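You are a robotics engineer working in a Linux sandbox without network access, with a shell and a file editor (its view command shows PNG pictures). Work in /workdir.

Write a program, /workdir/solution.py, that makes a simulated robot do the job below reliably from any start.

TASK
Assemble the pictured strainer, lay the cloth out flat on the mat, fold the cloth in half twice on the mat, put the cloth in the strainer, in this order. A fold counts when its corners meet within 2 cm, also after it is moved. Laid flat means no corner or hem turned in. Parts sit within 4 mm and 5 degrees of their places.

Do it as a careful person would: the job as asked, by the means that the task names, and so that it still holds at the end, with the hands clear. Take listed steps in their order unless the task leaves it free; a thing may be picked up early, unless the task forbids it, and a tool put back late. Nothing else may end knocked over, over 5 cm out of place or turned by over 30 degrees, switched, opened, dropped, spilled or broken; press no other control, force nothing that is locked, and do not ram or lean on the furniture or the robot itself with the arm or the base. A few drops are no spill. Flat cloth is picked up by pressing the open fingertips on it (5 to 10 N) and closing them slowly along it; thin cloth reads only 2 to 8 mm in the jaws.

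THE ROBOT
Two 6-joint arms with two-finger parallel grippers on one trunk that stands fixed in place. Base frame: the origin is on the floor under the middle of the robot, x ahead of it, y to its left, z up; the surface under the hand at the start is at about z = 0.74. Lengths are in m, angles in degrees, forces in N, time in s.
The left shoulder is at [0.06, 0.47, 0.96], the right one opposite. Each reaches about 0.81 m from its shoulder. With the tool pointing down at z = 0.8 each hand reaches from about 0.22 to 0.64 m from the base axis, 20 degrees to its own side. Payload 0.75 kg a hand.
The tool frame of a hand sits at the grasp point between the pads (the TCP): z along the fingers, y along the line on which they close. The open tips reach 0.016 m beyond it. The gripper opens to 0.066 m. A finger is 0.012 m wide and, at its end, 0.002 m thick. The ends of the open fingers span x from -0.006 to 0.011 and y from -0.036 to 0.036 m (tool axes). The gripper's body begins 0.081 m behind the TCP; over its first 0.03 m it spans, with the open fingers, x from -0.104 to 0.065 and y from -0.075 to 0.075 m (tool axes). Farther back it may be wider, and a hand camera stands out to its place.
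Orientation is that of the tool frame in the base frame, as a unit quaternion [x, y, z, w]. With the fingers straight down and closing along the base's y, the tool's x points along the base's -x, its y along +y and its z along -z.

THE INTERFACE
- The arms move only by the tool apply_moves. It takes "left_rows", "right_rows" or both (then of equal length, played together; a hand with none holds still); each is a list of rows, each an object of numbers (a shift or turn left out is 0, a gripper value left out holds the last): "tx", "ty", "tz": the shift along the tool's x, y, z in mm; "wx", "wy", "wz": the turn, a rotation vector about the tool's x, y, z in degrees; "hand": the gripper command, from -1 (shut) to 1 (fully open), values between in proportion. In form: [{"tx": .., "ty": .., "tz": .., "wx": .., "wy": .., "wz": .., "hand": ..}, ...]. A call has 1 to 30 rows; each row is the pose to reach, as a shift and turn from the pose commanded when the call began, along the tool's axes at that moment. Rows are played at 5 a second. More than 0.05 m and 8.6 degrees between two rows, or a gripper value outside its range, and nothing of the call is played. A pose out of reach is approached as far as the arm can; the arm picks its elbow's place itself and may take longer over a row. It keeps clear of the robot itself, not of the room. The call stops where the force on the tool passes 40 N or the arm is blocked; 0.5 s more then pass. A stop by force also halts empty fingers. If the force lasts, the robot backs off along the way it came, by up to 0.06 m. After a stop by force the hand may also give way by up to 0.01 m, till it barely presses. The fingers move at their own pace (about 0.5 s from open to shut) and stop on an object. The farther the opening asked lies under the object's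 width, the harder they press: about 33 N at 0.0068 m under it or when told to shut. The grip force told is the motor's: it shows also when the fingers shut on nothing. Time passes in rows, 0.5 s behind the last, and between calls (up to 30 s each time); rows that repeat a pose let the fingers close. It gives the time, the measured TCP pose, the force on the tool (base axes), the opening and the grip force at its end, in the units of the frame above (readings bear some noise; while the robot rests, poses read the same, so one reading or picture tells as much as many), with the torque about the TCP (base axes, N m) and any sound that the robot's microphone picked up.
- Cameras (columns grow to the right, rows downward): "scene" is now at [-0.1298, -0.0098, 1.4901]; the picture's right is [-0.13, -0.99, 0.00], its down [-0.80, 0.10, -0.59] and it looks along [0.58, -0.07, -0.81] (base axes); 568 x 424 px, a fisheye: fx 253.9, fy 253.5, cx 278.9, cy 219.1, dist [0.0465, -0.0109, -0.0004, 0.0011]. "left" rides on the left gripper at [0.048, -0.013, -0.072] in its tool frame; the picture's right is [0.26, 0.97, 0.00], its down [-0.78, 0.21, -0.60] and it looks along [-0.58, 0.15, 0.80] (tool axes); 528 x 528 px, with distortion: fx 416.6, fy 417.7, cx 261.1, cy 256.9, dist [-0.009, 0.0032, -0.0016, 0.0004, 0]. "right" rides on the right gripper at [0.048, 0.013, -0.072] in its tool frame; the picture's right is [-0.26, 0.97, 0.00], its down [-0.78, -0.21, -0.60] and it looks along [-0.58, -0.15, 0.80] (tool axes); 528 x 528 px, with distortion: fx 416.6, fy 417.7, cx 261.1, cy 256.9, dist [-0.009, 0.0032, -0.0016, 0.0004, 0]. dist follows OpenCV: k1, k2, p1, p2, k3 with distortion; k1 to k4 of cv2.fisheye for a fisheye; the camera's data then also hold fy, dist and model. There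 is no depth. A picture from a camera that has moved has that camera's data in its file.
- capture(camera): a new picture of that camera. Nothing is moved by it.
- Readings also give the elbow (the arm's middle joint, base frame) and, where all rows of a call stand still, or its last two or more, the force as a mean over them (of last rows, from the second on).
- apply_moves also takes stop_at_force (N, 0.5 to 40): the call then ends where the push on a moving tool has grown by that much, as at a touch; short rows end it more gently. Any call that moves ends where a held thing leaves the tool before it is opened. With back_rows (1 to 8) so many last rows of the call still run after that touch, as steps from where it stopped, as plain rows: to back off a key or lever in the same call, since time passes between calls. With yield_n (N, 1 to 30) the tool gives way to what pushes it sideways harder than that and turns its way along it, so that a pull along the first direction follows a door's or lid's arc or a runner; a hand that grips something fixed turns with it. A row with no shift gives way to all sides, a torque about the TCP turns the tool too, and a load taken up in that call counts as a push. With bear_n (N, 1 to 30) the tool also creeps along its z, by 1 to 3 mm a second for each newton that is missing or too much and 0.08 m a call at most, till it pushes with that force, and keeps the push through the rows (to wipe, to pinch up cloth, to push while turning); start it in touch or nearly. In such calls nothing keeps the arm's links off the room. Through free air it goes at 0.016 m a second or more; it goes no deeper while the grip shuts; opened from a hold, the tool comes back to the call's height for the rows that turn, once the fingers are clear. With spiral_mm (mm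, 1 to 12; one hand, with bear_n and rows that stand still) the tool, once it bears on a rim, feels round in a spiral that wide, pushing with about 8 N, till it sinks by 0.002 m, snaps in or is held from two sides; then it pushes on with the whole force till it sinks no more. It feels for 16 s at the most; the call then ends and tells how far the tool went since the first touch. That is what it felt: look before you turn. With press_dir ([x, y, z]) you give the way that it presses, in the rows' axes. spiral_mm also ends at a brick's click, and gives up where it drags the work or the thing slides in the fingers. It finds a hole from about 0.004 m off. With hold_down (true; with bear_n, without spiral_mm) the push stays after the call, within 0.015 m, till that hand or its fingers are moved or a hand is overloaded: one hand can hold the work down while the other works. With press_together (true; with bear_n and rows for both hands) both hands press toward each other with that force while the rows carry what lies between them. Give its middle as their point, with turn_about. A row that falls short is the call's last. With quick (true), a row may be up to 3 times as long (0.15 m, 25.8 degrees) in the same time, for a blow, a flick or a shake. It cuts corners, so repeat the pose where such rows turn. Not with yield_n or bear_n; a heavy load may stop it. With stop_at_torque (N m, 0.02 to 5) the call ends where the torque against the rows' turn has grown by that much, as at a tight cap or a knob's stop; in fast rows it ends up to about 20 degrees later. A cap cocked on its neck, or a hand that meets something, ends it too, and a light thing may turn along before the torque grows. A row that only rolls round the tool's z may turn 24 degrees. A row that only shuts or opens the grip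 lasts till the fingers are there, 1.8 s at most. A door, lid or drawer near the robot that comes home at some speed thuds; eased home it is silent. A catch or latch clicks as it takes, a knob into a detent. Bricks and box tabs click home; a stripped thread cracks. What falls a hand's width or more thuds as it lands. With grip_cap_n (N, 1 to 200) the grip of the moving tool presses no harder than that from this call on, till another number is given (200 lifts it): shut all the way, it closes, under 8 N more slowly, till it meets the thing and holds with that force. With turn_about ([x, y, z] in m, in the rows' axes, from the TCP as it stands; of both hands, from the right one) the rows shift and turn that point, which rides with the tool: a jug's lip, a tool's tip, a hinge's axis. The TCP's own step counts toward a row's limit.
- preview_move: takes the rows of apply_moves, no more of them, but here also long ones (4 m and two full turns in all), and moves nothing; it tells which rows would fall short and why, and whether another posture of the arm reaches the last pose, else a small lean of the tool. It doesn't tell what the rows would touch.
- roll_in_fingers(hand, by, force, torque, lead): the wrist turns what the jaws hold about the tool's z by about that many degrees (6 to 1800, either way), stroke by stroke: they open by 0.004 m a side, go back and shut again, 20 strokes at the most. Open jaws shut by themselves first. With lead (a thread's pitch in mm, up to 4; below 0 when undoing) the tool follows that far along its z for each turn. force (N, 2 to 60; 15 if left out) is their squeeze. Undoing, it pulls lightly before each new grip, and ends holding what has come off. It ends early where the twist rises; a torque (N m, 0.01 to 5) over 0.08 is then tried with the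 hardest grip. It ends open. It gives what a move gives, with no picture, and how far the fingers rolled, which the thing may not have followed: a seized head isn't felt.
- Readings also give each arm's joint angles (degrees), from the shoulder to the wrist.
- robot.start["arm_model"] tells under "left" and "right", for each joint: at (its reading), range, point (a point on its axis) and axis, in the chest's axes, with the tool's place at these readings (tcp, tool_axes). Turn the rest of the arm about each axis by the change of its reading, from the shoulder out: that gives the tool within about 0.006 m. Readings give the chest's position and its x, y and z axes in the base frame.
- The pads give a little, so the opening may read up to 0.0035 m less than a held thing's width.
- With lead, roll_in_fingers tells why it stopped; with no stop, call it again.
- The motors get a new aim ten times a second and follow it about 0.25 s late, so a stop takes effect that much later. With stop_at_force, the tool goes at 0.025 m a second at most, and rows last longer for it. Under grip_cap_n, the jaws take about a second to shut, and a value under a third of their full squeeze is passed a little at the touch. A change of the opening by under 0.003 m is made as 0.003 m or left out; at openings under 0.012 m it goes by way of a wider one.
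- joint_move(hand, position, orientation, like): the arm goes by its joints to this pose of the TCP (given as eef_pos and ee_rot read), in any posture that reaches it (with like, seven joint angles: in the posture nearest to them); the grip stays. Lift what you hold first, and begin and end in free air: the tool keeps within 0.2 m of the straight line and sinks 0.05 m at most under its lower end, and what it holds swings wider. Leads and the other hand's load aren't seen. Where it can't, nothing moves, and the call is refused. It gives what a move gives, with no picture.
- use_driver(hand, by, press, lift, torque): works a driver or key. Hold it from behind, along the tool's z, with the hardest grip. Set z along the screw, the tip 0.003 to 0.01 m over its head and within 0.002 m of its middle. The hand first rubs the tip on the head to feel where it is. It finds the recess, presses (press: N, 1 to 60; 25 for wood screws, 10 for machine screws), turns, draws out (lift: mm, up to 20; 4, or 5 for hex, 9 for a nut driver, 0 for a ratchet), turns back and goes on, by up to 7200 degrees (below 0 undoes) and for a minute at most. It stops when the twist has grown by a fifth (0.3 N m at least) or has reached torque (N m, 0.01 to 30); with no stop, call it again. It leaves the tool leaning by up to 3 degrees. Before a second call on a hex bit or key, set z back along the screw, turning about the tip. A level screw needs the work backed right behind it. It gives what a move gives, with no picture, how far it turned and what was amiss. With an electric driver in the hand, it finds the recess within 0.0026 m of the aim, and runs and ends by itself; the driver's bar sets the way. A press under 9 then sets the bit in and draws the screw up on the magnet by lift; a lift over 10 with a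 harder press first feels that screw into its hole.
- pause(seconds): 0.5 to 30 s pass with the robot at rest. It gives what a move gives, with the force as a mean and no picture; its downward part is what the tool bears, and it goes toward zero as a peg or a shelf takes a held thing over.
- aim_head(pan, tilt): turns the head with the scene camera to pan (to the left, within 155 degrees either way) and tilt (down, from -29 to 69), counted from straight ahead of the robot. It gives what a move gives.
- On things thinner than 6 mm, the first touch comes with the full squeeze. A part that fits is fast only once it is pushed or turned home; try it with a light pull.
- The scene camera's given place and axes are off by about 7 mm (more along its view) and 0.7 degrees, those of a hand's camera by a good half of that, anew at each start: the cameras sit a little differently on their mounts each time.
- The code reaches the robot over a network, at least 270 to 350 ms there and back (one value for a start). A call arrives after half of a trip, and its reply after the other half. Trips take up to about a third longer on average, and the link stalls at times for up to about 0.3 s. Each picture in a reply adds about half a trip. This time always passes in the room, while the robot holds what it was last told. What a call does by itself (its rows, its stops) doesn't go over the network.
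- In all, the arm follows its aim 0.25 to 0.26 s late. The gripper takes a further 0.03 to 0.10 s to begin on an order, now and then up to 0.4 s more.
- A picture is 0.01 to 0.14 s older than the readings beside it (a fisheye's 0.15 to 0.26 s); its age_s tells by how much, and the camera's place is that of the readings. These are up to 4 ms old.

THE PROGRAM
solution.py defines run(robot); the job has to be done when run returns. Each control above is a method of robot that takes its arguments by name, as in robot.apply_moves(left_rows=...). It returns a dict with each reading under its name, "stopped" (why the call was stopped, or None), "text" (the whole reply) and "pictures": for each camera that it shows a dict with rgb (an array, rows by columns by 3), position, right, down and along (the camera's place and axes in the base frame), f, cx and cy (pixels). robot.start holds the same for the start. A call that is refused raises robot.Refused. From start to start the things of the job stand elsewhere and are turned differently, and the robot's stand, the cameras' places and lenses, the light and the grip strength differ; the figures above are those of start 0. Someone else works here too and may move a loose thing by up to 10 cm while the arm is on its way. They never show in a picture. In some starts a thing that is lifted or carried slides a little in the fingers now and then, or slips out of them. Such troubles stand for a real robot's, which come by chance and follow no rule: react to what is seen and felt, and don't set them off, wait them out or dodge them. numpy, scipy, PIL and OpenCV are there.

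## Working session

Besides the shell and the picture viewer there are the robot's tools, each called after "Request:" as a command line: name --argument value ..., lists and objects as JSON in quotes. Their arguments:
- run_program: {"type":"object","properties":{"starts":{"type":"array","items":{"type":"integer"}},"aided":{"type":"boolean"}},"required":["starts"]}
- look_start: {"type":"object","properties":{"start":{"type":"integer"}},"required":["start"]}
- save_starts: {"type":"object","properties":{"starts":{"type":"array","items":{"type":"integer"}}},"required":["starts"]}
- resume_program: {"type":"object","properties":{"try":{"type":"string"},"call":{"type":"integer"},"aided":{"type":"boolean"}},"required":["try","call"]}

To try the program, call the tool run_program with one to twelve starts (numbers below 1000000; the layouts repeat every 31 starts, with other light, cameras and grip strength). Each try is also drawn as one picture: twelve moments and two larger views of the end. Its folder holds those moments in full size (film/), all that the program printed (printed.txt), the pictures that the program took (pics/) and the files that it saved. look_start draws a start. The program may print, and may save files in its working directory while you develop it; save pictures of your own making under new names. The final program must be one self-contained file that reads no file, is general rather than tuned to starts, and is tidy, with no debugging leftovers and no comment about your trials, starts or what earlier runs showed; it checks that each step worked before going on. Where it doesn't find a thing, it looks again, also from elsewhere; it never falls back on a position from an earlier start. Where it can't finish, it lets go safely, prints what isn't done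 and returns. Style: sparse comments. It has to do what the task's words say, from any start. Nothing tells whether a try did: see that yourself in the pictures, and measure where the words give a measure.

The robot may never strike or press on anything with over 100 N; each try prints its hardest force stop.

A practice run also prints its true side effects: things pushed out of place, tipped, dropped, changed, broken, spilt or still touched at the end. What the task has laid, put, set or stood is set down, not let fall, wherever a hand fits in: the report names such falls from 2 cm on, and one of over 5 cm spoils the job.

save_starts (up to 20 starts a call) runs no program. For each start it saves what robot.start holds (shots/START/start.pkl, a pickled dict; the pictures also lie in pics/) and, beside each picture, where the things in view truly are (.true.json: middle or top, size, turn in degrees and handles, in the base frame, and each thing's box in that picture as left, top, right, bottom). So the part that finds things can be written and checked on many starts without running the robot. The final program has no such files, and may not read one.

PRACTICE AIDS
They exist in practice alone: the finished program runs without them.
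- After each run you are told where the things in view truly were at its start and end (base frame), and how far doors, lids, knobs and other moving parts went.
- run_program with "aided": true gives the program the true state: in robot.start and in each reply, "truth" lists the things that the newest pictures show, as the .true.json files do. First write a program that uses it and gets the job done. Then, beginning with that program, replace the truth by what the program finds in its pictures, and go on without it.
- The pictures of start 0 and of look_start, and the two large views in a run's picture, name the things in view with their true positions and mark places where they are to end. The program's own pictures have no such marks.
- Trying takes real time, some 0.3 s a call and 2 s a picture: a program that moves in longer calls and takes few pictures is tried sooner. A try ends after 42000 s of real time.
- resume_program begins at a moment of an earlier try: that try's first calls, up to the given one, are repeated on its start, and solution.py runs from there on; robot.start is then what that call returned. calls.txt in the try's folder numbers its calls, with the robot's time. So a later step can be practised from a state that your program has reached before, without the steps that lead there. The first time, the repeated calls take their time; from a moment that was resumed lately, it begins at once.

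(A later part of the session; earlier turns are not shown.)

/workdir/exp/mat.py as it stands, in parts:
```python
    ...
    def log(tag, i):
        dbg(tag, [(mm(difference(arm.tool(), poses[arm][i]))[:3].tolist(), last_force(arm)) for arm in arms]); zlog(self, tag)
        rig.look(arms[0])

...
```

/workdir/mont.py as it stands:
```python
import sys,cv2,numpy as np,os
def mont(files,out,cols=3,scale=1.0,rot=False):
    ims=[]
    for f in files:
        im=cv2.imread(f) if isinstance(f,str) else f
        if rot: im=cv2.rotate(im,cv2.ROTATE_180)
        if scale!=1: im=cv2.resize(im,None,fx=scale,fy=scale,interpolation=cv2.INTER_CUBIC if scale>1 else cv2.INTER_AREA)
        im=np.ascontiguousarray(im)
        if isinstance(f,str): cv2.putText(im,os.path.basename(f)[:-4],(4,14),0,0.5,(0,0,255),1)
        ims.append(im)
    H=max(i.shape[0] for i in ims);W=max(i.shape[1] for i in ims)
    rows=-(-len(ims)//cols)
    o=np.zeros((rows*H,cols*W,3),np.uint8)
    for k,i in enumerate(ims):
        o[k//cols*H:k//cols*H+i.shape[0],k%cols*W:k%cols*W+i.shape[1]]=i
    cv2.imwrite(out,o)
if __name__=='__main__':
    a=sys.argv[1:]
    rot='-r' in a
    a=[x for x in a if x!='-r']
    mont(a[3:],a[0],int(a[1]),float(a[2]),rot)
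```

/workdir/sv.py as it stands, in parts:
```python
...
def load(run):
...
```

```bash
cd /workdir && ls runs/020_start3/pics | tail -4; python3 - <<'E'
import cv2,glob,numpy as np
from mont import mont
f=lambda r:[x for x in sorted(glob.glob(f'runs/{r}/pics/*.png')) if not x.split('/')[-1].startswith('000')]
ims=[]
for r,p in (('033_start4',32),('033_start4',40),('033_start0',38)):
    im=cv2.imread(f(r)[p-1]); ims.append(cv2.resize(im[100:300,190:390],(528,528),interpolation=cv2.INTER_CUBIC))
ims+=[cv2.imread(f('033_start4')[30]),cv2.imread(f('020_start3')[-1]),cv2.imread(f('020_start4')[-2])]
mont(ims,'v/a.png',3,0.85)
E
python3 - <<'E'
import pickle,glob,numpy as np
for d in sorted(glob.glob('/workdir/runs/0[23][03]_start*'))[:42]:
    try: st,calls,_=pickle.load(open(d+'/log.pkl','rb'))
    except Exception: continue
    T={}
    for c in calls:
        if isinstance(c[2],str): continue
        for t in c[2].get('truth') or []:
            if t['name'] in('mat','stoneware dish'): T.setdefault(t['name'],[]).append(np.r_[t.get('top',t.get('centre'))[:2],t.get('yaw',0)/1000])
    print(d[14:],{k:np.round(np.ptp(v,axis=0)*1000,1).tolist() for k,v in T.items() if np.ptp(v,axis=0).max()>0.001},end='; ')
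E
```

```text
404_left.json
404_left.png
405_right.json
405_right.png
020_start0 {}; 020_start1 {}; 020_start10 {}; 020_start11 {}; 020_start12 {}; 020_start2 {}; 020_start3 {}; 020_start4 {}; 020_start5 {}; 020_start6 {}; 023_start0 {}; 023_start1 {}; 023_start2 {}; 023_start3 {}; 023_start4 {}; 023_start5 {}; 023_start6 {}; 023_start7 {}; 023_start8 {}; 023_start9 {}; 030_start0 {}; 030_start1 {}; 030_start2 {}; 030_start3 {}; 030_start4 {}; 030_start5 {}; 030_start6 {}; 030_start7 {}; 030_start8 {}; 030_start9 {}; 033_start0 {}; 033_start10 {}; 033_start2 {}; 033_start3 {}; 033_start4 {}; 033_start5 {}; 033_start6 {}; 033_start7 {}; 033_start8 {}; 033_start9 {}; 
```

View /workdir/v/a.png

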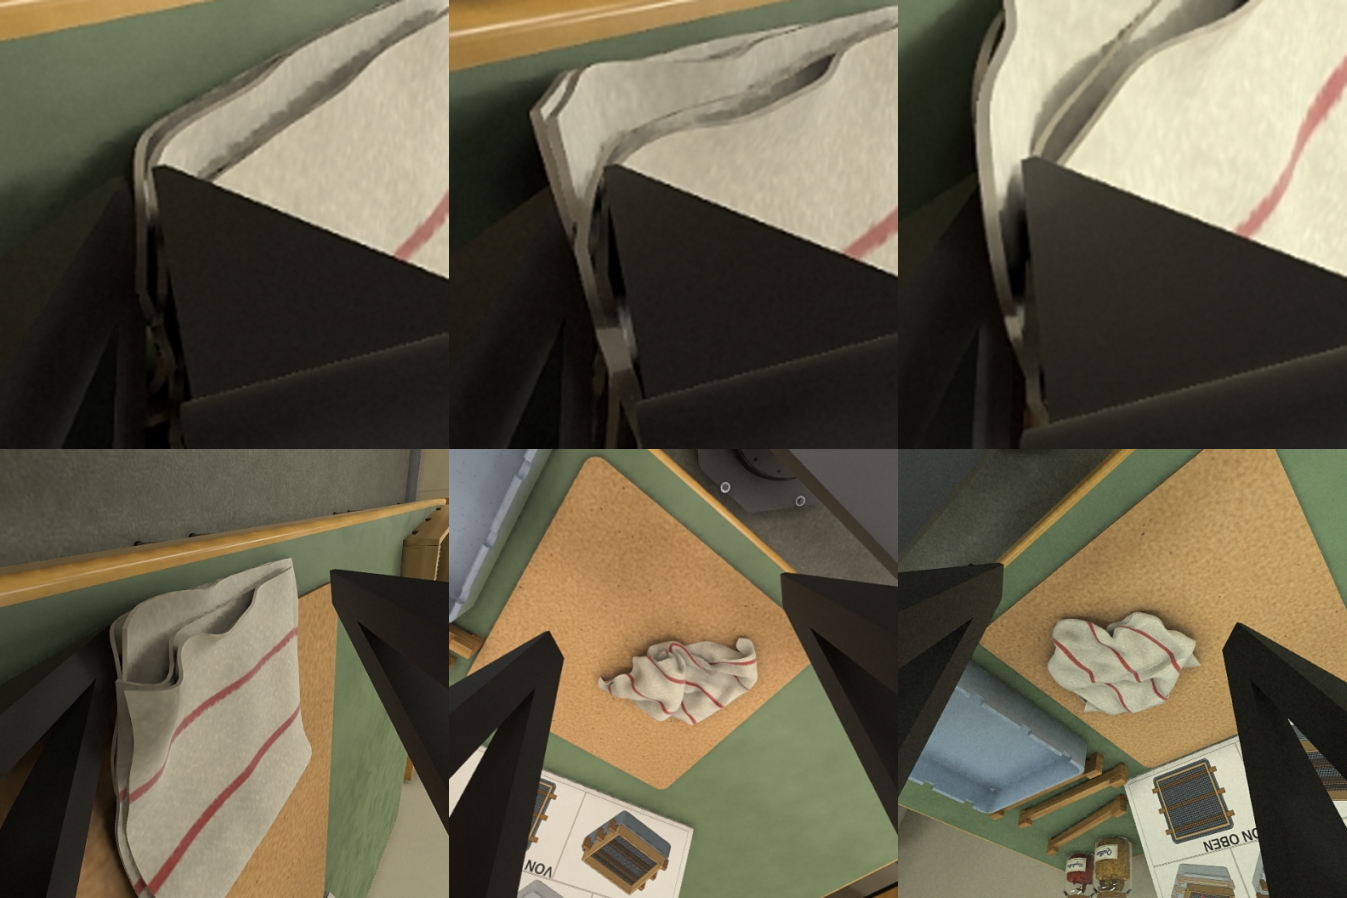

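```bash
cd /workdir; wc -l src/*.py exp/mat.py exp/e13.py exp/e2.py build.py; cat src/10_core.py src/15_shapes.py
```

```text
   219 src/10_core.py
   143 src/15_shapes.py
   373 src/20_arm.py
   135 src/30_calibration.py
   132 src/40_parts.py
   345 src/50_assembly.py
   173 src/60_cloth_vision.py
   292 src/70_cloth.py
   335 src/75_steps.py
   208 src/85_dbg.py
   293 exp/mat.py
   104 exp/e13.py
    10 exp/e2.py
    17 build.py
  2779 total
"""Assemble the strainer, lay the cloth flat, fold it twice and put it in the strainer."""
import collections
import contextlib
import functools
import itertools

import cv2
import numpy as np
from scipy.ndimage import map_coordinates, maximum_filter1d
from scipy.spatial.transform import Rotation

TABLE = 0.74
MAT_TOP = TABLE + 0.004
UP = np.array([0.0, 0.0, 1.0])


class Failed(Exception):
    """A step that could not be completed."""


# ---------------------------------------------------------------- geometry

def unit(v):
    v = np.asarray(v, float)
    return v / np.maximum(np.linalg.norm(v, axis=-1, keepdims=True), 1e-12)


def norm(v):
    return np.linalg.norm(v, axis=-1)


def turn(rotvec):
    return cv2.Rodrigues(np.asarray(rotvec, float))[0]


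def rotvec(R):
    return Rotation.from_matrix(R).as_rotvec()


def spin(degrees):
    return turn(UP * np.radians(degrees))


def heading(v):
    return np.degrees(np.arctan2(v[1], v[0]))


def toward(degrees):
    return spin(degrees)[:, 0]


def wrap(degrees, period=360):
    return (degrees + period / 2) % period - period / 2


def at(p, z):
    return np.array([p[0], p[1], z], float)


def pose(p, R=np.eye(3)):
    T = np.eye(4)
    T[:3, :3], T[:3, 3] = R, p
    return T


def apply(T, points):
    return np.asarray(points, float) @ T[:3, :3].T + T[:3, 3]


def inverse(T):
    return pose(-T[:3, :3].T @ T[:3, 3], T[:3, :3].T)


def shifted(T, v):
    return pose(T[:3, 3] + v, T[:3, :3])


def backed(T, distance):
    return shifted(T, -T[:3, 2] * distance)


def nudged(T, x):
    """T shifted by x[:3] and turned about its own origin by x[3:], in base axes."""
    return pose(T[:3, 3] + x[:3], turn(x[3:]) @ T[:3, :3])


def difference(A, B):
    """The nudge that takes B to A."""
    return np.r_[A[:3, 3] - B[:3, 3], rotvec(A[:3, :3] @ B[:3, :3].T)]


def orthonormal(M):
    U, _, V = np.linalg.svd(np.asarray(M, float))
    return U @ V


def tool_down(yaw, lean=0.0, lean_heading=None):
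    """Fingers down, the hand camera looking along yaw; the tips then swung by lean toward lean_heading."""
    axis = np.cross(toward(yaw if lean_heading is None else lean_heading), UP)
    return turn(axis * np.radians(lean)) @ spin(yaw) @ np.diag([-1.0, 1.0, -1.0])


def least_squares(residuals, x, scale=1.0, steps=5):
    """Gauss-Newton with Cauchy weights; x is in units of its prior spread about zero."""
    x = np.array(x, float)
    for _ in range(steps):
        r = residuals(x)
        J = np.stack([(residuals(x + 1e-3 * e) - r) / 1e-3 for e in np.eye(len(x))], 1)
        w = 1 / (1 + (r / scale) ** 2)
        x -= np.linalg.solve(J.T @ (J * w[:, None]) + np.eye(len(x)), J.T @ (w * r) + x)
    return x


def disc(radius):
    size = 2 * int(round(radius)) + 1
    return cv2.getStructuringElement(cv2.MORPH_ELLIPSE, (size, size))


def blur(image, sigma):
    return cv2.GaussianBlur(np.asarray(image, np.float32), (0, 0), sigma)


def largest(mask):
    count, labels, stats, _ = cv2.connectedComponentsWithStats(mask.astype(np.uint8))
    if count < 2:
        return np.zeros(mask.shape, bool)
    return labels == 1 + np.argmax(stats[1:, cv2.CC_STAT_AREA])


# ---------------------------------------------------------------- pictures

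class View:
    """One picture with its lens, its pose T and colour features."""

    def __init__(self, picture, balance, hidden=None):
        self.raw = np.asarray(picture['rgb'])[..., :3]
        axes = np.array([picture['right'], picture['down'], picture['along']]).T
        self.given = self.T = pose(picture['position'], orthonormal(axes))
        self.f = np.array([picture['f'], picture.get('fy', picture['f'])])
        self.c = np.array([picture['cx'], picture['cy']])
        self.dist = np.array(picture['dist'], float)
        self.fisheye = picture['model'] == 'fisheye'
        self.hidden = np.zeros(self.raw.shape[:2], bool) if hidden is None else hidden
        self.develop(balance)

    def develop(self, balance):
        self.rgb = self.raw.astype(np.float32) * np.float32(balance)
        logs = np.log(blur(self.rgb, 0.5 if self.fisheye else 0.8) + 4)
        self.red = logs[..., 0] - logs[..., 1]
        self.blue = logs[..., 2] - logs[..., 1]
        self.light = logs[..., 1]
        self.dark = self.raw.max(2) < 55

    @property
    def eye(self):
        return self.T[:3, 3]

    def project(self, points):
        X = (np.asarray(points, float) - self.eye) @ self.T[:3, :3]
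        d = self.dist
        if self.fisheye:
            r = np.hypot(X[..., 0], X[..., 1]) + 1e-12
            t = np.arctan2(r, X[..., 2])
            gain = t * np.polyval([d[3], d[2], d[1], d[0], 1], t * t) / r
            return X[..., :2] * gain[..., None] * self.f + self.c
        z = np.maximum(X[..., 2], 1e-3)
        x, y = X[..., 0] / z, X[..., 1] / z
        r2 = np.minimum(x * x + y * y, 2)
        k = np.polyval([d[4], d[1], d[0], 1], r2)
        u = x * k + 2 * d[2] * x * y + d[3] * (r2 + 2 * x * x)
        v = y * k + 2 * d[3] * x * y + d[2] * (r2 + 2 * y * y)
        return np.stack([u, v], -1) * self.f + self.c

    def own_rays(self, pixels):
        K = np.array([[self.f[0], 0, self.c[0]], [0, self.f[1], self.c[1]], [0, 0, 1]])
        undistort = cv2.fisheye.undistortPoints if self.fisheye else cv2.undistortPoints
        flat = undistort(np.asarray(pixels, float).reshape(-1, 1, 2), K, self.dist).reshape(-1, 2)
        return np.c_[flat, np.ones(len(flat))]

    def land(self, own_rays, z):
        rays = own_rays @ self.T[:3, :3].T
        return self.eye + rays * ((z - self.eye[2]) / rays[:, 2])[:, None]

    @staticmethod
    def sample(image, pixels, outside=0.0):
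        return map_coordinates(np.asarray(image, np.float32), [pixels[..., 1], pixels[..., 0]], order=1, cval=outside)


class Plan:
    """A level grid onto which pictures are mapped; rows run along x, columns along y."""

    def __init__(self, centre, half_x, half_y, step):
        self.step = step
        self.origin = np.array([centre[0] - half_x, centre[1] - half_y])
        self.z = centre[2]
        self.shape = (int(round(2 * half_x / step)) + 1, int(round(2 * half_y / step)) + 1)
        self.points = self.place(np.stack(np.indices(self.shape), -1))

    def place(self, cells):
        xy = self.origin + np.asarray(cells) * self.step
        return np.concatenate([xy, np.full(xy.shape[:-1] + (1,), self.z)], -1)

    def cell(self, points):
        return (np.asarray(points)[..., :2] - self.origin) / self.step

    def map(self, view, *images):
        """The images on the grid, and last where the view sees it."""
        uv = view.project(self.points).astype(np.float32)
        maps = [cv2.remap(np.asarray(i, np.float32), uv, None, cv2.INTER_LINEAR) for i in images + (~view.hidden,)]
        return maps[:-1] + [maps[-1] > 0.99]

    def read(self, image, points):
        return View.sample(image, self.cell(points)[..., ::-1])

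    def box(self, mask):
        """Middle, side lengths and heading of the smallest rectangle round the mask."""
        centre, size, angle = cv2.minAreaRect(np.argwhere(mask).astype(np.float32))
        return self.place(centre), np.array(size) * self.step, angle


# ---------------------------------------------------------------- fitting shapes to pictures

class Shape:
    """A rigid thing made of boxes (low corner, high corner; mm), with points along their edges."""

    def __init__(self, boxes, feature, keep=None, spacing=6):
        self.boxes = np.array(boxes, float) / 1000
        self.feature = feature
        points, tangents = [], []
        for box in self.boxes:
            for axis, ends in itertools.product(range(3), itertools.product((0, 1), repeat=2)):
                length = box[1, axis] - box[0, axis]
                count = int(length * 1000 / (spacing if length > 0.04 else 3))
                edge = np.tile(box[np.insert(ends, axis, 0), range(3)], (count, 1))
                edge[:, axis] += (np.arange(count) + 0.5) * length / max(count, 1)
                points.append(edge)
                tangents.append(np.tile(np.eye(3)[axis], (count, 1)))
        points, tangents = np.concatenate(points), np.concatenate(tangents)
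        kept = np.ones(len(points), bool) if keep is None else keep(points * 1000)
        self.points, self.tangents = points[kept], tangents[kept]

    def depth(self, T, eye, targets):
        """How far along the rays from the eye to the targets the thing is met (1 is at the target)."""
        origin = apply(inverse(T), eye)
        rays = apply(inverse(T), targets) - origin
        t = (self.boxes - origin)[None] / np.where(np.abs(rays) < 1e-9, 1e-9, rays)[:, None, None]
        enter, leave = t.min(2).max(2), t.max(2).min(2)
        return np.where((enter < leave) & (leave > 0), enter, np.inf).min(1)

    def outline(self, view, T, others=()):
        """The edge points on the visible silhouette: their indices, pixels and outward pixel normals."""
        P = apply(T, self.points)
        side = unit(np.cross(self.tangents @ T[:3, :3].T, P - view.eye)) * 0.0005
        a, b = (np.isfinite(self.depth(T, view.eye, P + s * side)) for s in (1, -1))
        on = a != b
        P, side, tangents = P[on], (side * np.where(a, -1, 1)[:, None])[on], self.tangents[on] @ T[:3, :3].T
        beyond = P + side * norm(P - view.eye)[:, None] / view.f[0] * 5000
        free = ~np.isfinite(self.depth(T, view.eye, beyond))
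        for shape, S in others:
            free &= shape.depth(S, view.eye, beyond) > (99 if shape.feature is self.feature else 1)
            free &= shape.depth(S, view.eye, P - side) > 1
        pixels = view.project(P)
        normals = unit(view.project(P + 0.001 * tangents) - pixels)[:, ::-1] * [1, -1]
        normals *= np.sign(((view.project(P + side) - pixels) * normals).sum(1))[:, None]
        free &= view.sample(~view.hidden, pixels) > 0.99
        return np.flatnonzero(on)[free], pixels[free], normals[free]

    def edges(self, view, T, reach, others=(), innermost=False):
        """Where the outline is seen, up to reach (m) away: points, pixels, normals, and which sought and found run along y."""
        chosen, pixels, normals = self.outline(view, T, others)
        points, lengthwise = self.points[chosen], self.tangents[chosen, 1] > 0
        half = 1.5 if view.fisheye else 2.5
        reach = max(1.5, reach * view.f[0] / norm(T[:3, 3] - view.eye))
        k = int(2 * half)
        steps = np.arange(-int(2 * reach) - k, int(2 * reach) + k + 1) / 2
        line = pixels[:, None] + normals[:, None] * steps[None, :, None]
        value = view.sample(self.feature(view), line)
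        bad = view.sample(view.hidden | view.dark, line, 1) > 0.5
        if innermost:
            value = np.minimum.accumulate(np.where(bad, 1, value), 1)
        drop = np.where(bad[:, :-2 * k] | bad[:, 2 * k:], 0, value[:, :-2 * k] - value[:, 2 * k:])
        drop += 0.3 * (value[:, k - 1:-k - 1] - value[:, k + 1:len(steps) - k + 1]) * (drop > 0)
        best = np.argmax(drop * (1 - 0.4 * (steps[k:-k] / reach) ** 2), 1)
        index = np.arange(len(points))
        window = line[index[:, None], best[:, None] + np.arange(2 * k + 1)]
        colour = np.stack([view.sample(view.rgb[..., c], window) for c in range(3)], -1)
        contrast = colour[:, 0] - colour[:, -1]
        share = ((colour - colour[:, -1:]) * contrast[:, None]).sum(2) / ((contrast ** 2).sum(1)[:, None] + 1)
        found = window[:, 0] + normals * (np.clip(share, 0, 1).sum(1) / 2 - 0.25)[:, None]
        good = drop[index, best] > 0.45
        clear = ~bad[:, len(steps) // 2 - k] & ~bad[:, len(steps) // 2 + k]
        return points[good], found[good], normals[good], lengthwise[clear | good], lengthwise[good]

    def distance(self, T, points):
        own = apply(inverse(T), points)[:, None]
        return norm(np.maximum(np.maximum(self.boxes[:, 0] - own, own - self.boxes[:, 1]), 0)).min()


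def fit(shapes, views, T, spread, reaches=(0.012, 0.006, 0.003, 0.002), others=()):
    """The pose near T that matches the views, and the share of the outline that agrees with it both ways."""
    spread, x = np.asarray(spread, float), np.zeros(6)
    pairs = list(itertools.product(shapes, views))

    def residuals(x):
        S = nudged(T, x * spread)
        return np.concatenate([misfit(view, S, edges) for (_, view), edges in zip(pairs, seen)]) / 1.5

    for reach in reaches:
        seen = [shape.edges(view, nudged(T, x * spread), reach, others) for shape, view in pairs]
        x = least_squares(residuals, x, max(0.5, reach * 250), 3)
    sought, found = (np.concatenate([edges[k] for edges in seen]) for k in (3, 4))
    found = found[np.abs(residuals(x)) < 1]
    agree = min((found == way).sum() / max(6, (sought == way).sum()) for way in (False, True))
    dbg_fit(pairs, nudged(T, x * spread), seen, agree)  # DBG
    return nudged(T, x * spread), agree


def search(plan, image, bands, angles):
    """Best score and angle in each cell for a pattern of bands (weight, from and to |x|, from and to |y|; mm)."""
    size = int(np.hypot(max(b[2] for b in bands), max(b[4] for b in bands)) / 1000 / plan.step) + 1
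    grid = np.stack(np.mgrid[-size:size + 1, -size:size + 1], -1) * plan.step * 1000
    scores = []
    for angle in angles:
        x, y = np.abs(grid @ spin(angle)[:2, :2]).transpose(2, 0, 1)
        masks = [(x >= x0) & (x <= x1) & (y >= y0) & (y <= y1) for _, x0, x1, y0, y1 in bands]
        kernel = sum(band[0] * mask / mask.sum() for band, mask in zip(bands, masks))
        scores.append(cv2.filter2D(np.float32(image), -1, np.float32(kernel), borderType=cv2.BORDER_CONSTANT))
    return np.max(scores, 0), np.asarray(angles)[np.argmax(scores, 0)]


def best_pose(plan, score, angle, z=TABLE):
    cell = np.unravel_index(np.argmax(score), score.shape)
    return pose(at(plan.place(cell), z), spin(angle[cell])), score[cell]


def hull(plan, views, feature, alike=()):
    """The least of a feature over the views that see each cell with none of the like things in their line of sight."""
    least = np.full(plan.shape, np.inf)
    for view in views:
        value, seen = plan.map(view, feature(view))
        for shape, T in alike:
            check = seen & (value > 0.1)
            seen[check] = np.isinf(shape.depth(T, view.eye, plan.points[check]))
        least[seen] = np.minimum(least, value)[seen]
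    return np.where(np.isfinite(least), least, 0)


def misfit(view, T, edges):
    points, pixels, normals = edges[:3]
    return ((view.project(apply(T, points)) - pixels) * normals).sum(1)


def ramp(value, low, high):
    return np.clip((value - low) / (high - low), 0, 1)


def woodiness(view):
    return ramp(view.red, -0.05, 0.12) * ramp(view.blue, -0.12, -0.25)


def blueness(view):
    return ramp(view.blue - 0.5 * view.red, -0.2, 0.02)
```

```bash
cd /workdir; cat src/20_arm.py
```

```text
# ---------------------------------------------------------------- arms

JOINTS = [0, 1, 3, 4, 5, 6]
FULL_OPEN = 0.066
TIP = 0.016
# The soft joints: spring rates, sag per N m of gravity torque and half the friction band.
STIFFNESS = np.array([43.0, 265.0, 227.0, 10.4, 37.0, 10.4])
SAG = np.radians([0.0, 0.19, 0.22, 1.6, 0.6, 0.0])
BAND = np.radians([0.22, 0.58, 0.35, 0.08, 0.05, 0.2])
# Spread of the unknown errors: the arm's base pose, the joints' zeros and the camera's mount.
ERROR_SPREAD = np.r_[[0.005] * 3, [0.01] * 3, [0.015] * 3, [0.05] * 3, [0.003] * 3, [0.005] * 3]
SAFE_HEIGHT = 0.87
TRUNK = [(0.171, 0.6, 0.85), (0.15, 0.19, 0.97)]
FOREARM_RADIUS = 0.03
HAND = Shape([[(-8, -22, -30), (8, 22, 0)], [(-18, -46, -81), (18, 46, -30)], [(-35, -76, -102), (35, 76, -76)],
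              [(-122, -25, -150), (0, 25, -100)], [(30, -27, -100), (65, 27, -66)], [(-35, -35, -230), (35, 35, -100)]],
             None, spacing=15)
HAND_CORNERS = np.array([corner for box in HAND.boxes for corner in itertools.product(*box.T)])


def tips(T):
    return apply(T, [0, 0, TIP])


def hand_gap(A, B):
    return min(HAND.distance(A, apply(B, HAND.points)), HAND.distance(B, apply(A, HAND.points)))


def arm_gap(joints):
    """The least distance between the two arms' hands and forearms at these joint angles."""
    hands = [arm.tool(q) for arm, q in joints.items()]
    forearms = [np.linspace(*arm.chain(q)[1][[2, 4]], 20) for arm, q in joints.items()]
    return min(hand_gap(*hands), *(HAND.distance(T, line) - FOREARM_RADIUS for T, line in zip(hands, forearms[::-1])))


class Arm:
    """Kinematics, calibration and command state of one arm. Joint angles are as the motors read them."""

    def __init__(self, name, start):
        model = start['arm_model'][name]
        chest = np.array(start['chest position'])
        self.name = name
        self.side = 1 if name == 'left' else -1
        self.home = np.radians(model['at'])[JOINTS]
        self.limits = np.radians(model['range'])[JOINTS]
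        self.points = np.array(model['point'])[JOINTS] + chest
        self.axes = unit(np.array(model['axis'])[JOINTS])
        self.tcp = pose(np.array(model['tcp']) + chest, orthonormal(np.array(model['tool_axes']).T))
        self.shoulder = self.points[1]
        camera = View(start['pictures'][name], 1)
        self.given_mount, self.lens = inverse(self.tcp) @ camera.given, (camera.f, camera.c)
        self.set_errors(np.zeros(18))
        self.q = self.goal = self.aim = self.home.copy()
        self.lost = True
        self.way = np.zeros(6)
        self.bias = np.zeros(6)
        self.width = start[name + '_width']
        self.balance = np.ones(3)
        self.fingers = None

    def set_errors(self, errors):
        self.base = nudged(pose(self.shoulder), errors[:6]) @ pose(-self.shoulder)
        self.zeros = errors[6:12]
        self.mount = nudged(self.given_mount, errors[12:])

    def chain(self, q):
        R, t = np.eye(3), np.zeros(3)
        points, axes = np.empty((6, 3)), np.empty((6, 3))
        for i in range(6):
            points[i], axes[i] = R @ self.points[i] + t, R @ self.axes[i]
            Q = turn(axes[i] * (q[i] - self.home[i]))
            R, t = Q @ R, Q @ (t - points[i]) + points[i]
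        return pose(t, R) @ self.tcp, points, axes

    def jacobian(self, q):
        T, points, axes = self.chain(q)
        return T, np.r_[np.cross(axes, T[:3, 3] - points).T, axes.T]

    def solve(self, target, q):
        """Joint angles that put the nominal chain at the target, or None."""
        for _ in range(30):
            T, J = self.jacobian(q)
            error = difference(target, T)
            if np.abs(error).max() < 2e-5:
                return q
            step = np.linalg.solve(J.T @ J + 1e-6 * np.eye(6), J.T @ error)
            q = q + step * min(1, 0.6 / np.abs(step).max())
        return None

    def tool(self, q=None):
        """Where the tool truly is."""
        return self.base @ self.chain((self.q if q is None else q) + self.zeros)[0]

    def reach(self, T, near=None, margin=3.0):
        """Joint angles for a true tool pose, elbow up and clear of the trunk, limits and singularities, or None."""
        target = inverse(self.base) @ T
        wrist = apply(target, [0, 0, -norm(self.points[4] - self.tcp[:3, 3])])
        if (np.abs(wrist) < [0.18, 0.25, 1.09]).all():
            return None
        wrist = wrist - self.shoulder
        if norm(wrist) > norm(self.points[2] - self.shoulder) + norm(self.points[4] - self.points[2]):
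            return None
        if near is None:
            q = np.radians([heading(wrist) * self.axes[0, 2], 20, 95, 0, 50, 0])
            seed, _, axes = self.chain(q)
            q[5] = difference(target, seed)[3:] @ axes[5]
        else:
            q = near + self.zeros
        q = self.solve(target, q)
        if q is None:
            return None
        q = wrap(q, 2 * np.pi) - self.zeros
        low = np.maximum(self.limits[:, 0], np.radians([-180, -180, 22, -130, 8, -180]))
        high = np.minimum(self.limits[:, 1], np.radians([180, 180, 165, 130, 180, 180]))
        if not np.all((q > low + np.radians(margin)) & (q < high - np.radians(margin))):
            return None
        hand = np.abs(apply(self.chain(q)[0], HAND_CORNERS))
        return None if any((hand < np.add(box, 0.001 * margin)).all(1).any() for box in TRUNK) else q

    def command(self, q, force):
        """The joint command that brings the arm to q against gravity and friction, and pushes with force."""
        T, points, axes = self.chain(q)
        masses = [((points[1] + points[2]) / 2, 0.8, 1), ((points[2] + points[4]) / 2, 0.7, 2),
                  (points[4] + 0.09 * T[:3, 2], 0.6, 5)]
        gravity = sum((np.cross(p - points, -9.8 * m * UP) * axes).sum(1) * (np.arange(6) <= last)
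                      for p, m, last in masses)
        torque = np.cross(axes, T[:3, 3] - points) @ force
        return q - SAG * gravity + BAND * self.way + self.bias + torque / STIFFNESS

    def read(self, reply):
        q = np.radians(reply[self.name + '_joint angles'])[JOINTS]
        T, J = self.jacobian(q)
        error = np.array(reply[self.name + '_eef_pos']) - T[:3, 3]
        self.q = q + J[:3].T @ np.linalg.solve(J[:3] @ J[:3].T + 0.01 * np.eye(3), error)
        self.width = reply[self.name + '_width']
        self.grip_force = reply[self.name + '_grasp_force']

    def bearing(self, p):
        return heading(np.asarray(p)[:2] - self.shoulder[:2])

    def drawn_in(self, T, distance):
        return shifted(T, -toward(self.bearing(T[:3, 3])) * distance)

    def leaned_out(self, R, p, degrees):
        return turn(np.cross(toward(self.bearing(p)), UP) * np.radians(degrees)) @ R

    def viewpoint(self, target, R, distance, pixel_row=-0.2):
        """The tool pose from which the hand camera sees the target, a little off the fingers' side of the picture."""
        ray = R @ self.mount[:3, :3] @ unit([0, pixel_row, 1])
        return pose(target - ray * distance - R @ self.mount[:3, 3], R)


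class Rig:
    """The robot: both arms, in true poses, and the cameras."""

    def __init__(self, robot):
        self.robot = robot
        self.left, self.right = self.arms = Arm('left', robot.start), Arm('right', robot.start)
        self.scene_error = np.zeros(6)
        self.scene_balance = np.ones(3)
        self.stopped = None
        self.holding = []

    def other(self, arm):
        return self.right if arm is self.left else self.left

    def take(self, reply):
        for arm in self.arms:
            arm.read(reply)
        self.stopped = reply['stopped'] or next((line for line in reply['text'].splitlines() if 'out of reach' in line), None)

    def look(self, arm=None):
        """A picture of the arm's hand camera, or of the scene camera."""
        name = arm.name if arm else 'scene'
        picture = self.robot.capture(camera=name)['pictures'][name]
        if arm is None:
            view = View(picture, self.scene_balance)
            view.T = nudged(view.given, self.scene_error)
        else:
            view = View(picture, arm.balance, arm.fingers)
            q = arm.solve(view.given @ inverse(arm.given_mount), arm.q)
            view.q = arm.q = arm.q if q is None else q
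            view.T = arm.tool() @ arm.mount
        view.arm = arm
        dbg_view(view)  # DBG
        return view

    def rise(self, arm, height, width=None):
        """Straight up, drawing in toward the shoulder if the arm would not reach."""
        T = arm.tool(arm.goal)
        for inward in np.arange(0, 0.2, 0.01):
            goal = arm.drawn_in(shifted(T, UP * height), inward)
            if arm.reach(goal, arm.goal) is not None:
                return self.move(arm, goal, step=0.025, width=width)

    def look_at(self, arm, target, yaw, lean, distance, pixel_row=-0.1):
        """A picture of the target from the reachable pose nearest to the wanted one."""
        for extra in (0, 4, 8, 12, 16, 20, 24, 28, 32, 36, 40, 45, 50, -8, -16, -24):
            R = arm.leaned_out(tool_down(yaw, lean), target, extra)
            T = arm.viewpoint(target, R, distance + 0.002 * max(extra, 0), pixel_row)
            if T[2, 3] > SAFE_HEIGHT and arm.reach(T, margin=4) is not None and self.way({arm: T}):
                self.go({arm: T})
                return [self.look(arm)]
        return []

    def rest(self, seconds):
        self.take(self.robot.pause(seconds=seconds))

    def sync(self, arm, q):
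        """Go to q by a joint move, after which the commanded pose is known."""
        arm.way, arm.bias = np.sign(q - arm.q), np.zeros(6)
        aim = arm.command(q, np.zeros(3))
        T = arm.chain(aim)[0]
        with contextlib.suppress(self.robot.Refused):
            self.take(self.robot.joint_move(hand=arm.name, position=T[:3, 3].tolist(),
                                            orientation=Rotation.from_matrix(T[:3, :3]).as_quat().tolist(),
                                            like=np.insert(np.degrees(aim), 2, 0.0).tolist()))
            arm.goal, arm.aim, arm.lost = q, aim, False

    def play(self, paths, widths=None, forces=None, **options):
        """Follow joint paths of equal length. Widths and forces may be given per arm, as one value or one per row."""
        count = len(next(iter(paths.values())))
        aims, grips = {}, {}
        for arm, path in paths.items():
            push = np.broadcast_to((forces or {}).get(arm, np.zeros(3)), (count, 3))
            aims[arm] = [arm.aim]
            for before, q, force in zip([arm.goal] + list(path), path, push):
                arm.way = np.where(np.abs(q - before) > np.radians(0.03), np.sign(q - before), arm.way)
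                aims[arm].append(arm.command(q, force))
            if (widths or {}).get(arm) is not None:
                grips[arm] = np.broadcast_to(widths[arm], count)
            arm.goal = path[-1]
        rows = []
        for i in range(count):
            steps = [difference(arm.chain(a[i + 1])[0], arm.chain(a[i])[0]) for arm, a in aims.items()]
            parts = int(max(max(norm(s[:3]) / 0.048, np.degrees(norm(s[3:])) / 8.3) for s in steps)) + 1
            rows += [(i, {arm: a[i] + (a[i + 1] - a[i]) * k / parts for arm, a in aims.items()})
                     for k in range(1, parts + 1)]
        for first in range(0, len(rows), 30):
            batch = rows[first:first + 30]
            call = {arm.name + '_rows': [self.row(arm, row[arm], grips[arm][i] if arm in grips else None)
                                         for i, row in batch] for arm in paths}
            self.take(self.robot.apply_moves(**call, **options))
            for arm in paths:
                arm.aim = batch[-1][1][arm]
            dbg_play(self, paths, forces, first + 30 >= len(rows))  # DBG
            if self.stopped:
                for arm in paths:
                    arm.goal, arm.lost, arm.bias = arm.q, True, np.zeros(6)
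                    arm.aim = arm.command(arm.q, np.zeros(3))
                return False
        return True

    @staticmethod
    def row(arm, aim, width):
        step = inverse(arm.chain(arm.aim)[0]) @ arm.chain(aim)[0]
        values = np.r_[step[:3, 3] * 1000, np.degrees(rotvec(step[:3, :3]))]
        row = dict(zip(('tx', 'ty', 'tz', 'wx', 'wy', 'wz'), values.tolist()))
        if width is not None:
            row['hand'] = float(np.clip(2 * width / FULL_OPEN - 1, -1, 1))
        return row

    @staticmethod
    def lines(routes, step, begin=None):
        """Joint paths along straight lines through each arm's poses, all arms passing them together."""
        paths = {arm: [begin[arm] if begin else arm.goal] for arm in routes}
        for leg in zip(*routes.values()):
            starts = [arm.tool(paths[arm][-1]) for arm in routes]
            moves = [difference(T, S) for T, S in zip(leg, starts)]
            count = int(max(max(norm(m[:3]) / step, np.degrees(norm(m[3:])) / 7) for m in moves)) + 1
            for arm, S, m in zip(routes, starts, moves):
                for k in range(1, count + 1):
                    T = nudged(S, m * k / count)
                    detours = (D for d in np.arange(0, 0.08, 0.003) for D in (arm.drawn_in(T, d), shifted(T, [d / 2, 0, 0])))
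                    q = next((q for q in (arm.reach(D, paths[arm][-1], margin=0) for D in detours) if q is not None), None)
                    if q is None or np.abs(q - paths[arm][-1]).max() > 1:
                        raise Failed(f'the {arm.name} arm does not reach its way')
                    paths[arm].append(q)
        return {arm: path[1:] for arm, path in paths.items()}

    def follow(self, routes, step=0.035, **options):
        for arm, route in routes.items():
            arm.bias = arm.bias * np.exp(-norm(route[-1][:3, 3] - arm.tool(arm.goal)[:3, 3]) / 0.1)
        return self.play(self.lines(routes, step), **options)

    def move(self, arm, *poses, step=0.035, width=None, force=np.zeros(3), **options):
        return self.follow({arm: poses}, step, widths={arm: width}, forces={arm: force}, **options)

    def travel(self, goals, widths=None):
        """Free moves by the joints, for hands that are above the things on the table."""
        paths = {}
        for arm, T in goals.items():
            q = arm.reach(T, margin=0)
            if q is None:
                raise Failed(f'the {arm.name} arm does not reach its goal')
            if arm.lost:
                self.sync(arm, arm.q)
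            paths[arm], arm.bias = q, np.zeros(6)
        count = 1
        for arm, q in paths.items():
            marks = [arm.tool(arm.goal + (q - arm.goal) * t) for t in np.linspace(0, 1, 9)]
            moves = np.array([difference(b, a) for a, b in zip(marks, marks[1:])])
            count = max(count, int(8 * max(norm(moves[:, :3]).max() / 0.044, np.degrees(norm(moves[:, 3:]).max()) / 7.8)) + 1)
        return self.play({arm: np.linspace(arm.goal, q, count + 1)[1:] for arm, q in paths.items()},
                         widths if isinstance(widths, dict) else dict.fromkeys(paths, widths))

    def way(self, goals):
        """Stages of free moves to the goals in which the arms keep apart, or None."""
        def apart(stages):
            joints = [{arm: arm.goal for arm in self.arms}]
            for stage in stages:
                joints.append(joints[-1] | {arm: arm.reach(T, margin=0) for arm, T in stage.items()})
            return all(q is not None for qs in joints for q in qs.values()) and all(
                arm_gap({arm: a[arm] + (b[arm] - a[arm]) * t for arm in a}) > least
                for a, b in zip(joints, joints[1:]) for t in np.linspace(0.1, 1, 12))

        least = min(0.008, arm_gap({arm: arm.goal for arm in self.arms}))
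        free = [arm for arm in self.arms if arm not in self.holding]
        back = {arm: shifted(arm.tool(arm.goal), [0, 0.09 * arm.side, 0.01]) for arm in free}
        short = {arm: shifted(T, [0, 0.09 * arm.side, 0.01]) for arm, T in goals.items()}
        parked = {arm: self.parked(arm) for arm in free}
        ways = [[goals], [short, goals], [back, goals], [back, short, goals], [parked, goals], [back, parked, goals],
                [parked, short, goals]]
        return next(filter(apart, ways), None)

    def go(self, goals, widths=FULL_OPEN):
        """Free moves at a safe height; a free arm makes room."""
        for _ in range(3):
            for arm in self.arms:
                if arm not in self.holding and tips(arm.tool())[2] < SAFE_HEIGHT - 0.025:
                    self.rise(arm, SAFE_HEIGHT - tips(arm.tool(arm.goal))[2])
            way = self.way(goals)
            dbg('NO WAY') if not way else None  # DBG
            if way and all(self.travel(stage, widths) for stage in way):
                return
            for arm in set(self.arms) - set(self.holding):
                with contextlib.suppress(Failed):
                    self.move(arm, shifted(arm.tool(arm.goal), [0, 0.05 * arm.side, 0]))
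        raise Failed('the hands are in each other\'s way')

    def settle(self, arms, tolerance=0.001, turn_tolerance=0.5, tries=4):
        """Correct what sag and friction have left between the arms and their goals."""
        for _ in range(tries):
            off = [arm for arm in arms if not self.arrived(arm, tolerance, turn_tolerance)]
            if not off:
                return True
            for arm in off:
                error = arm.goal - arm.q
                error[np.abs(error) < np.radians([0.05, 0.05, 0.05, 0.12, 0.08, 0.25])] = 0
                arm.way = np.where(error * arm.way > 0, arm.way, np.where(error == 0, arm.way, np.sign(error) * 0.9))
                arm.bias = arm.bias + 0.7 * np.clip(error, -0.04, 0.04)
            self.play({arm: [arm.goal] for arm in off})
        return all(self.arrived(arm, tolerance, turn_tolerance) for arm in arms)

    @staticmethod
    def arrived(arm, tolerance, turn_tolerance):
        error = difference(arm.tool(arm.goal), arm.tool())
        return norm(error[:3]) < tolerance and np.degrees(norm(error[3:])) < turn_tolerance

    def grip(self, arms, width, force=np.zeros(3), **options):
        return self.play({arm: [arm.goal] for arm in arms}, {arm: width for arm in arms},
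                         {arm: force for arm in arms}, **options)

    @staticmethod
    def parked(arm):
        return pose([0.34, 0.56 * arm.side, 0.98], tool_down(0))

    def park(self, *arms):
        away = [arm for arm in arms or self.arms if norm(difference(arm.tool(), self.parked(arm))) > 0.05 or arm.width < 0.06]
        if away:
            self.go({arm: self.parked(arm) for arm in away})
```

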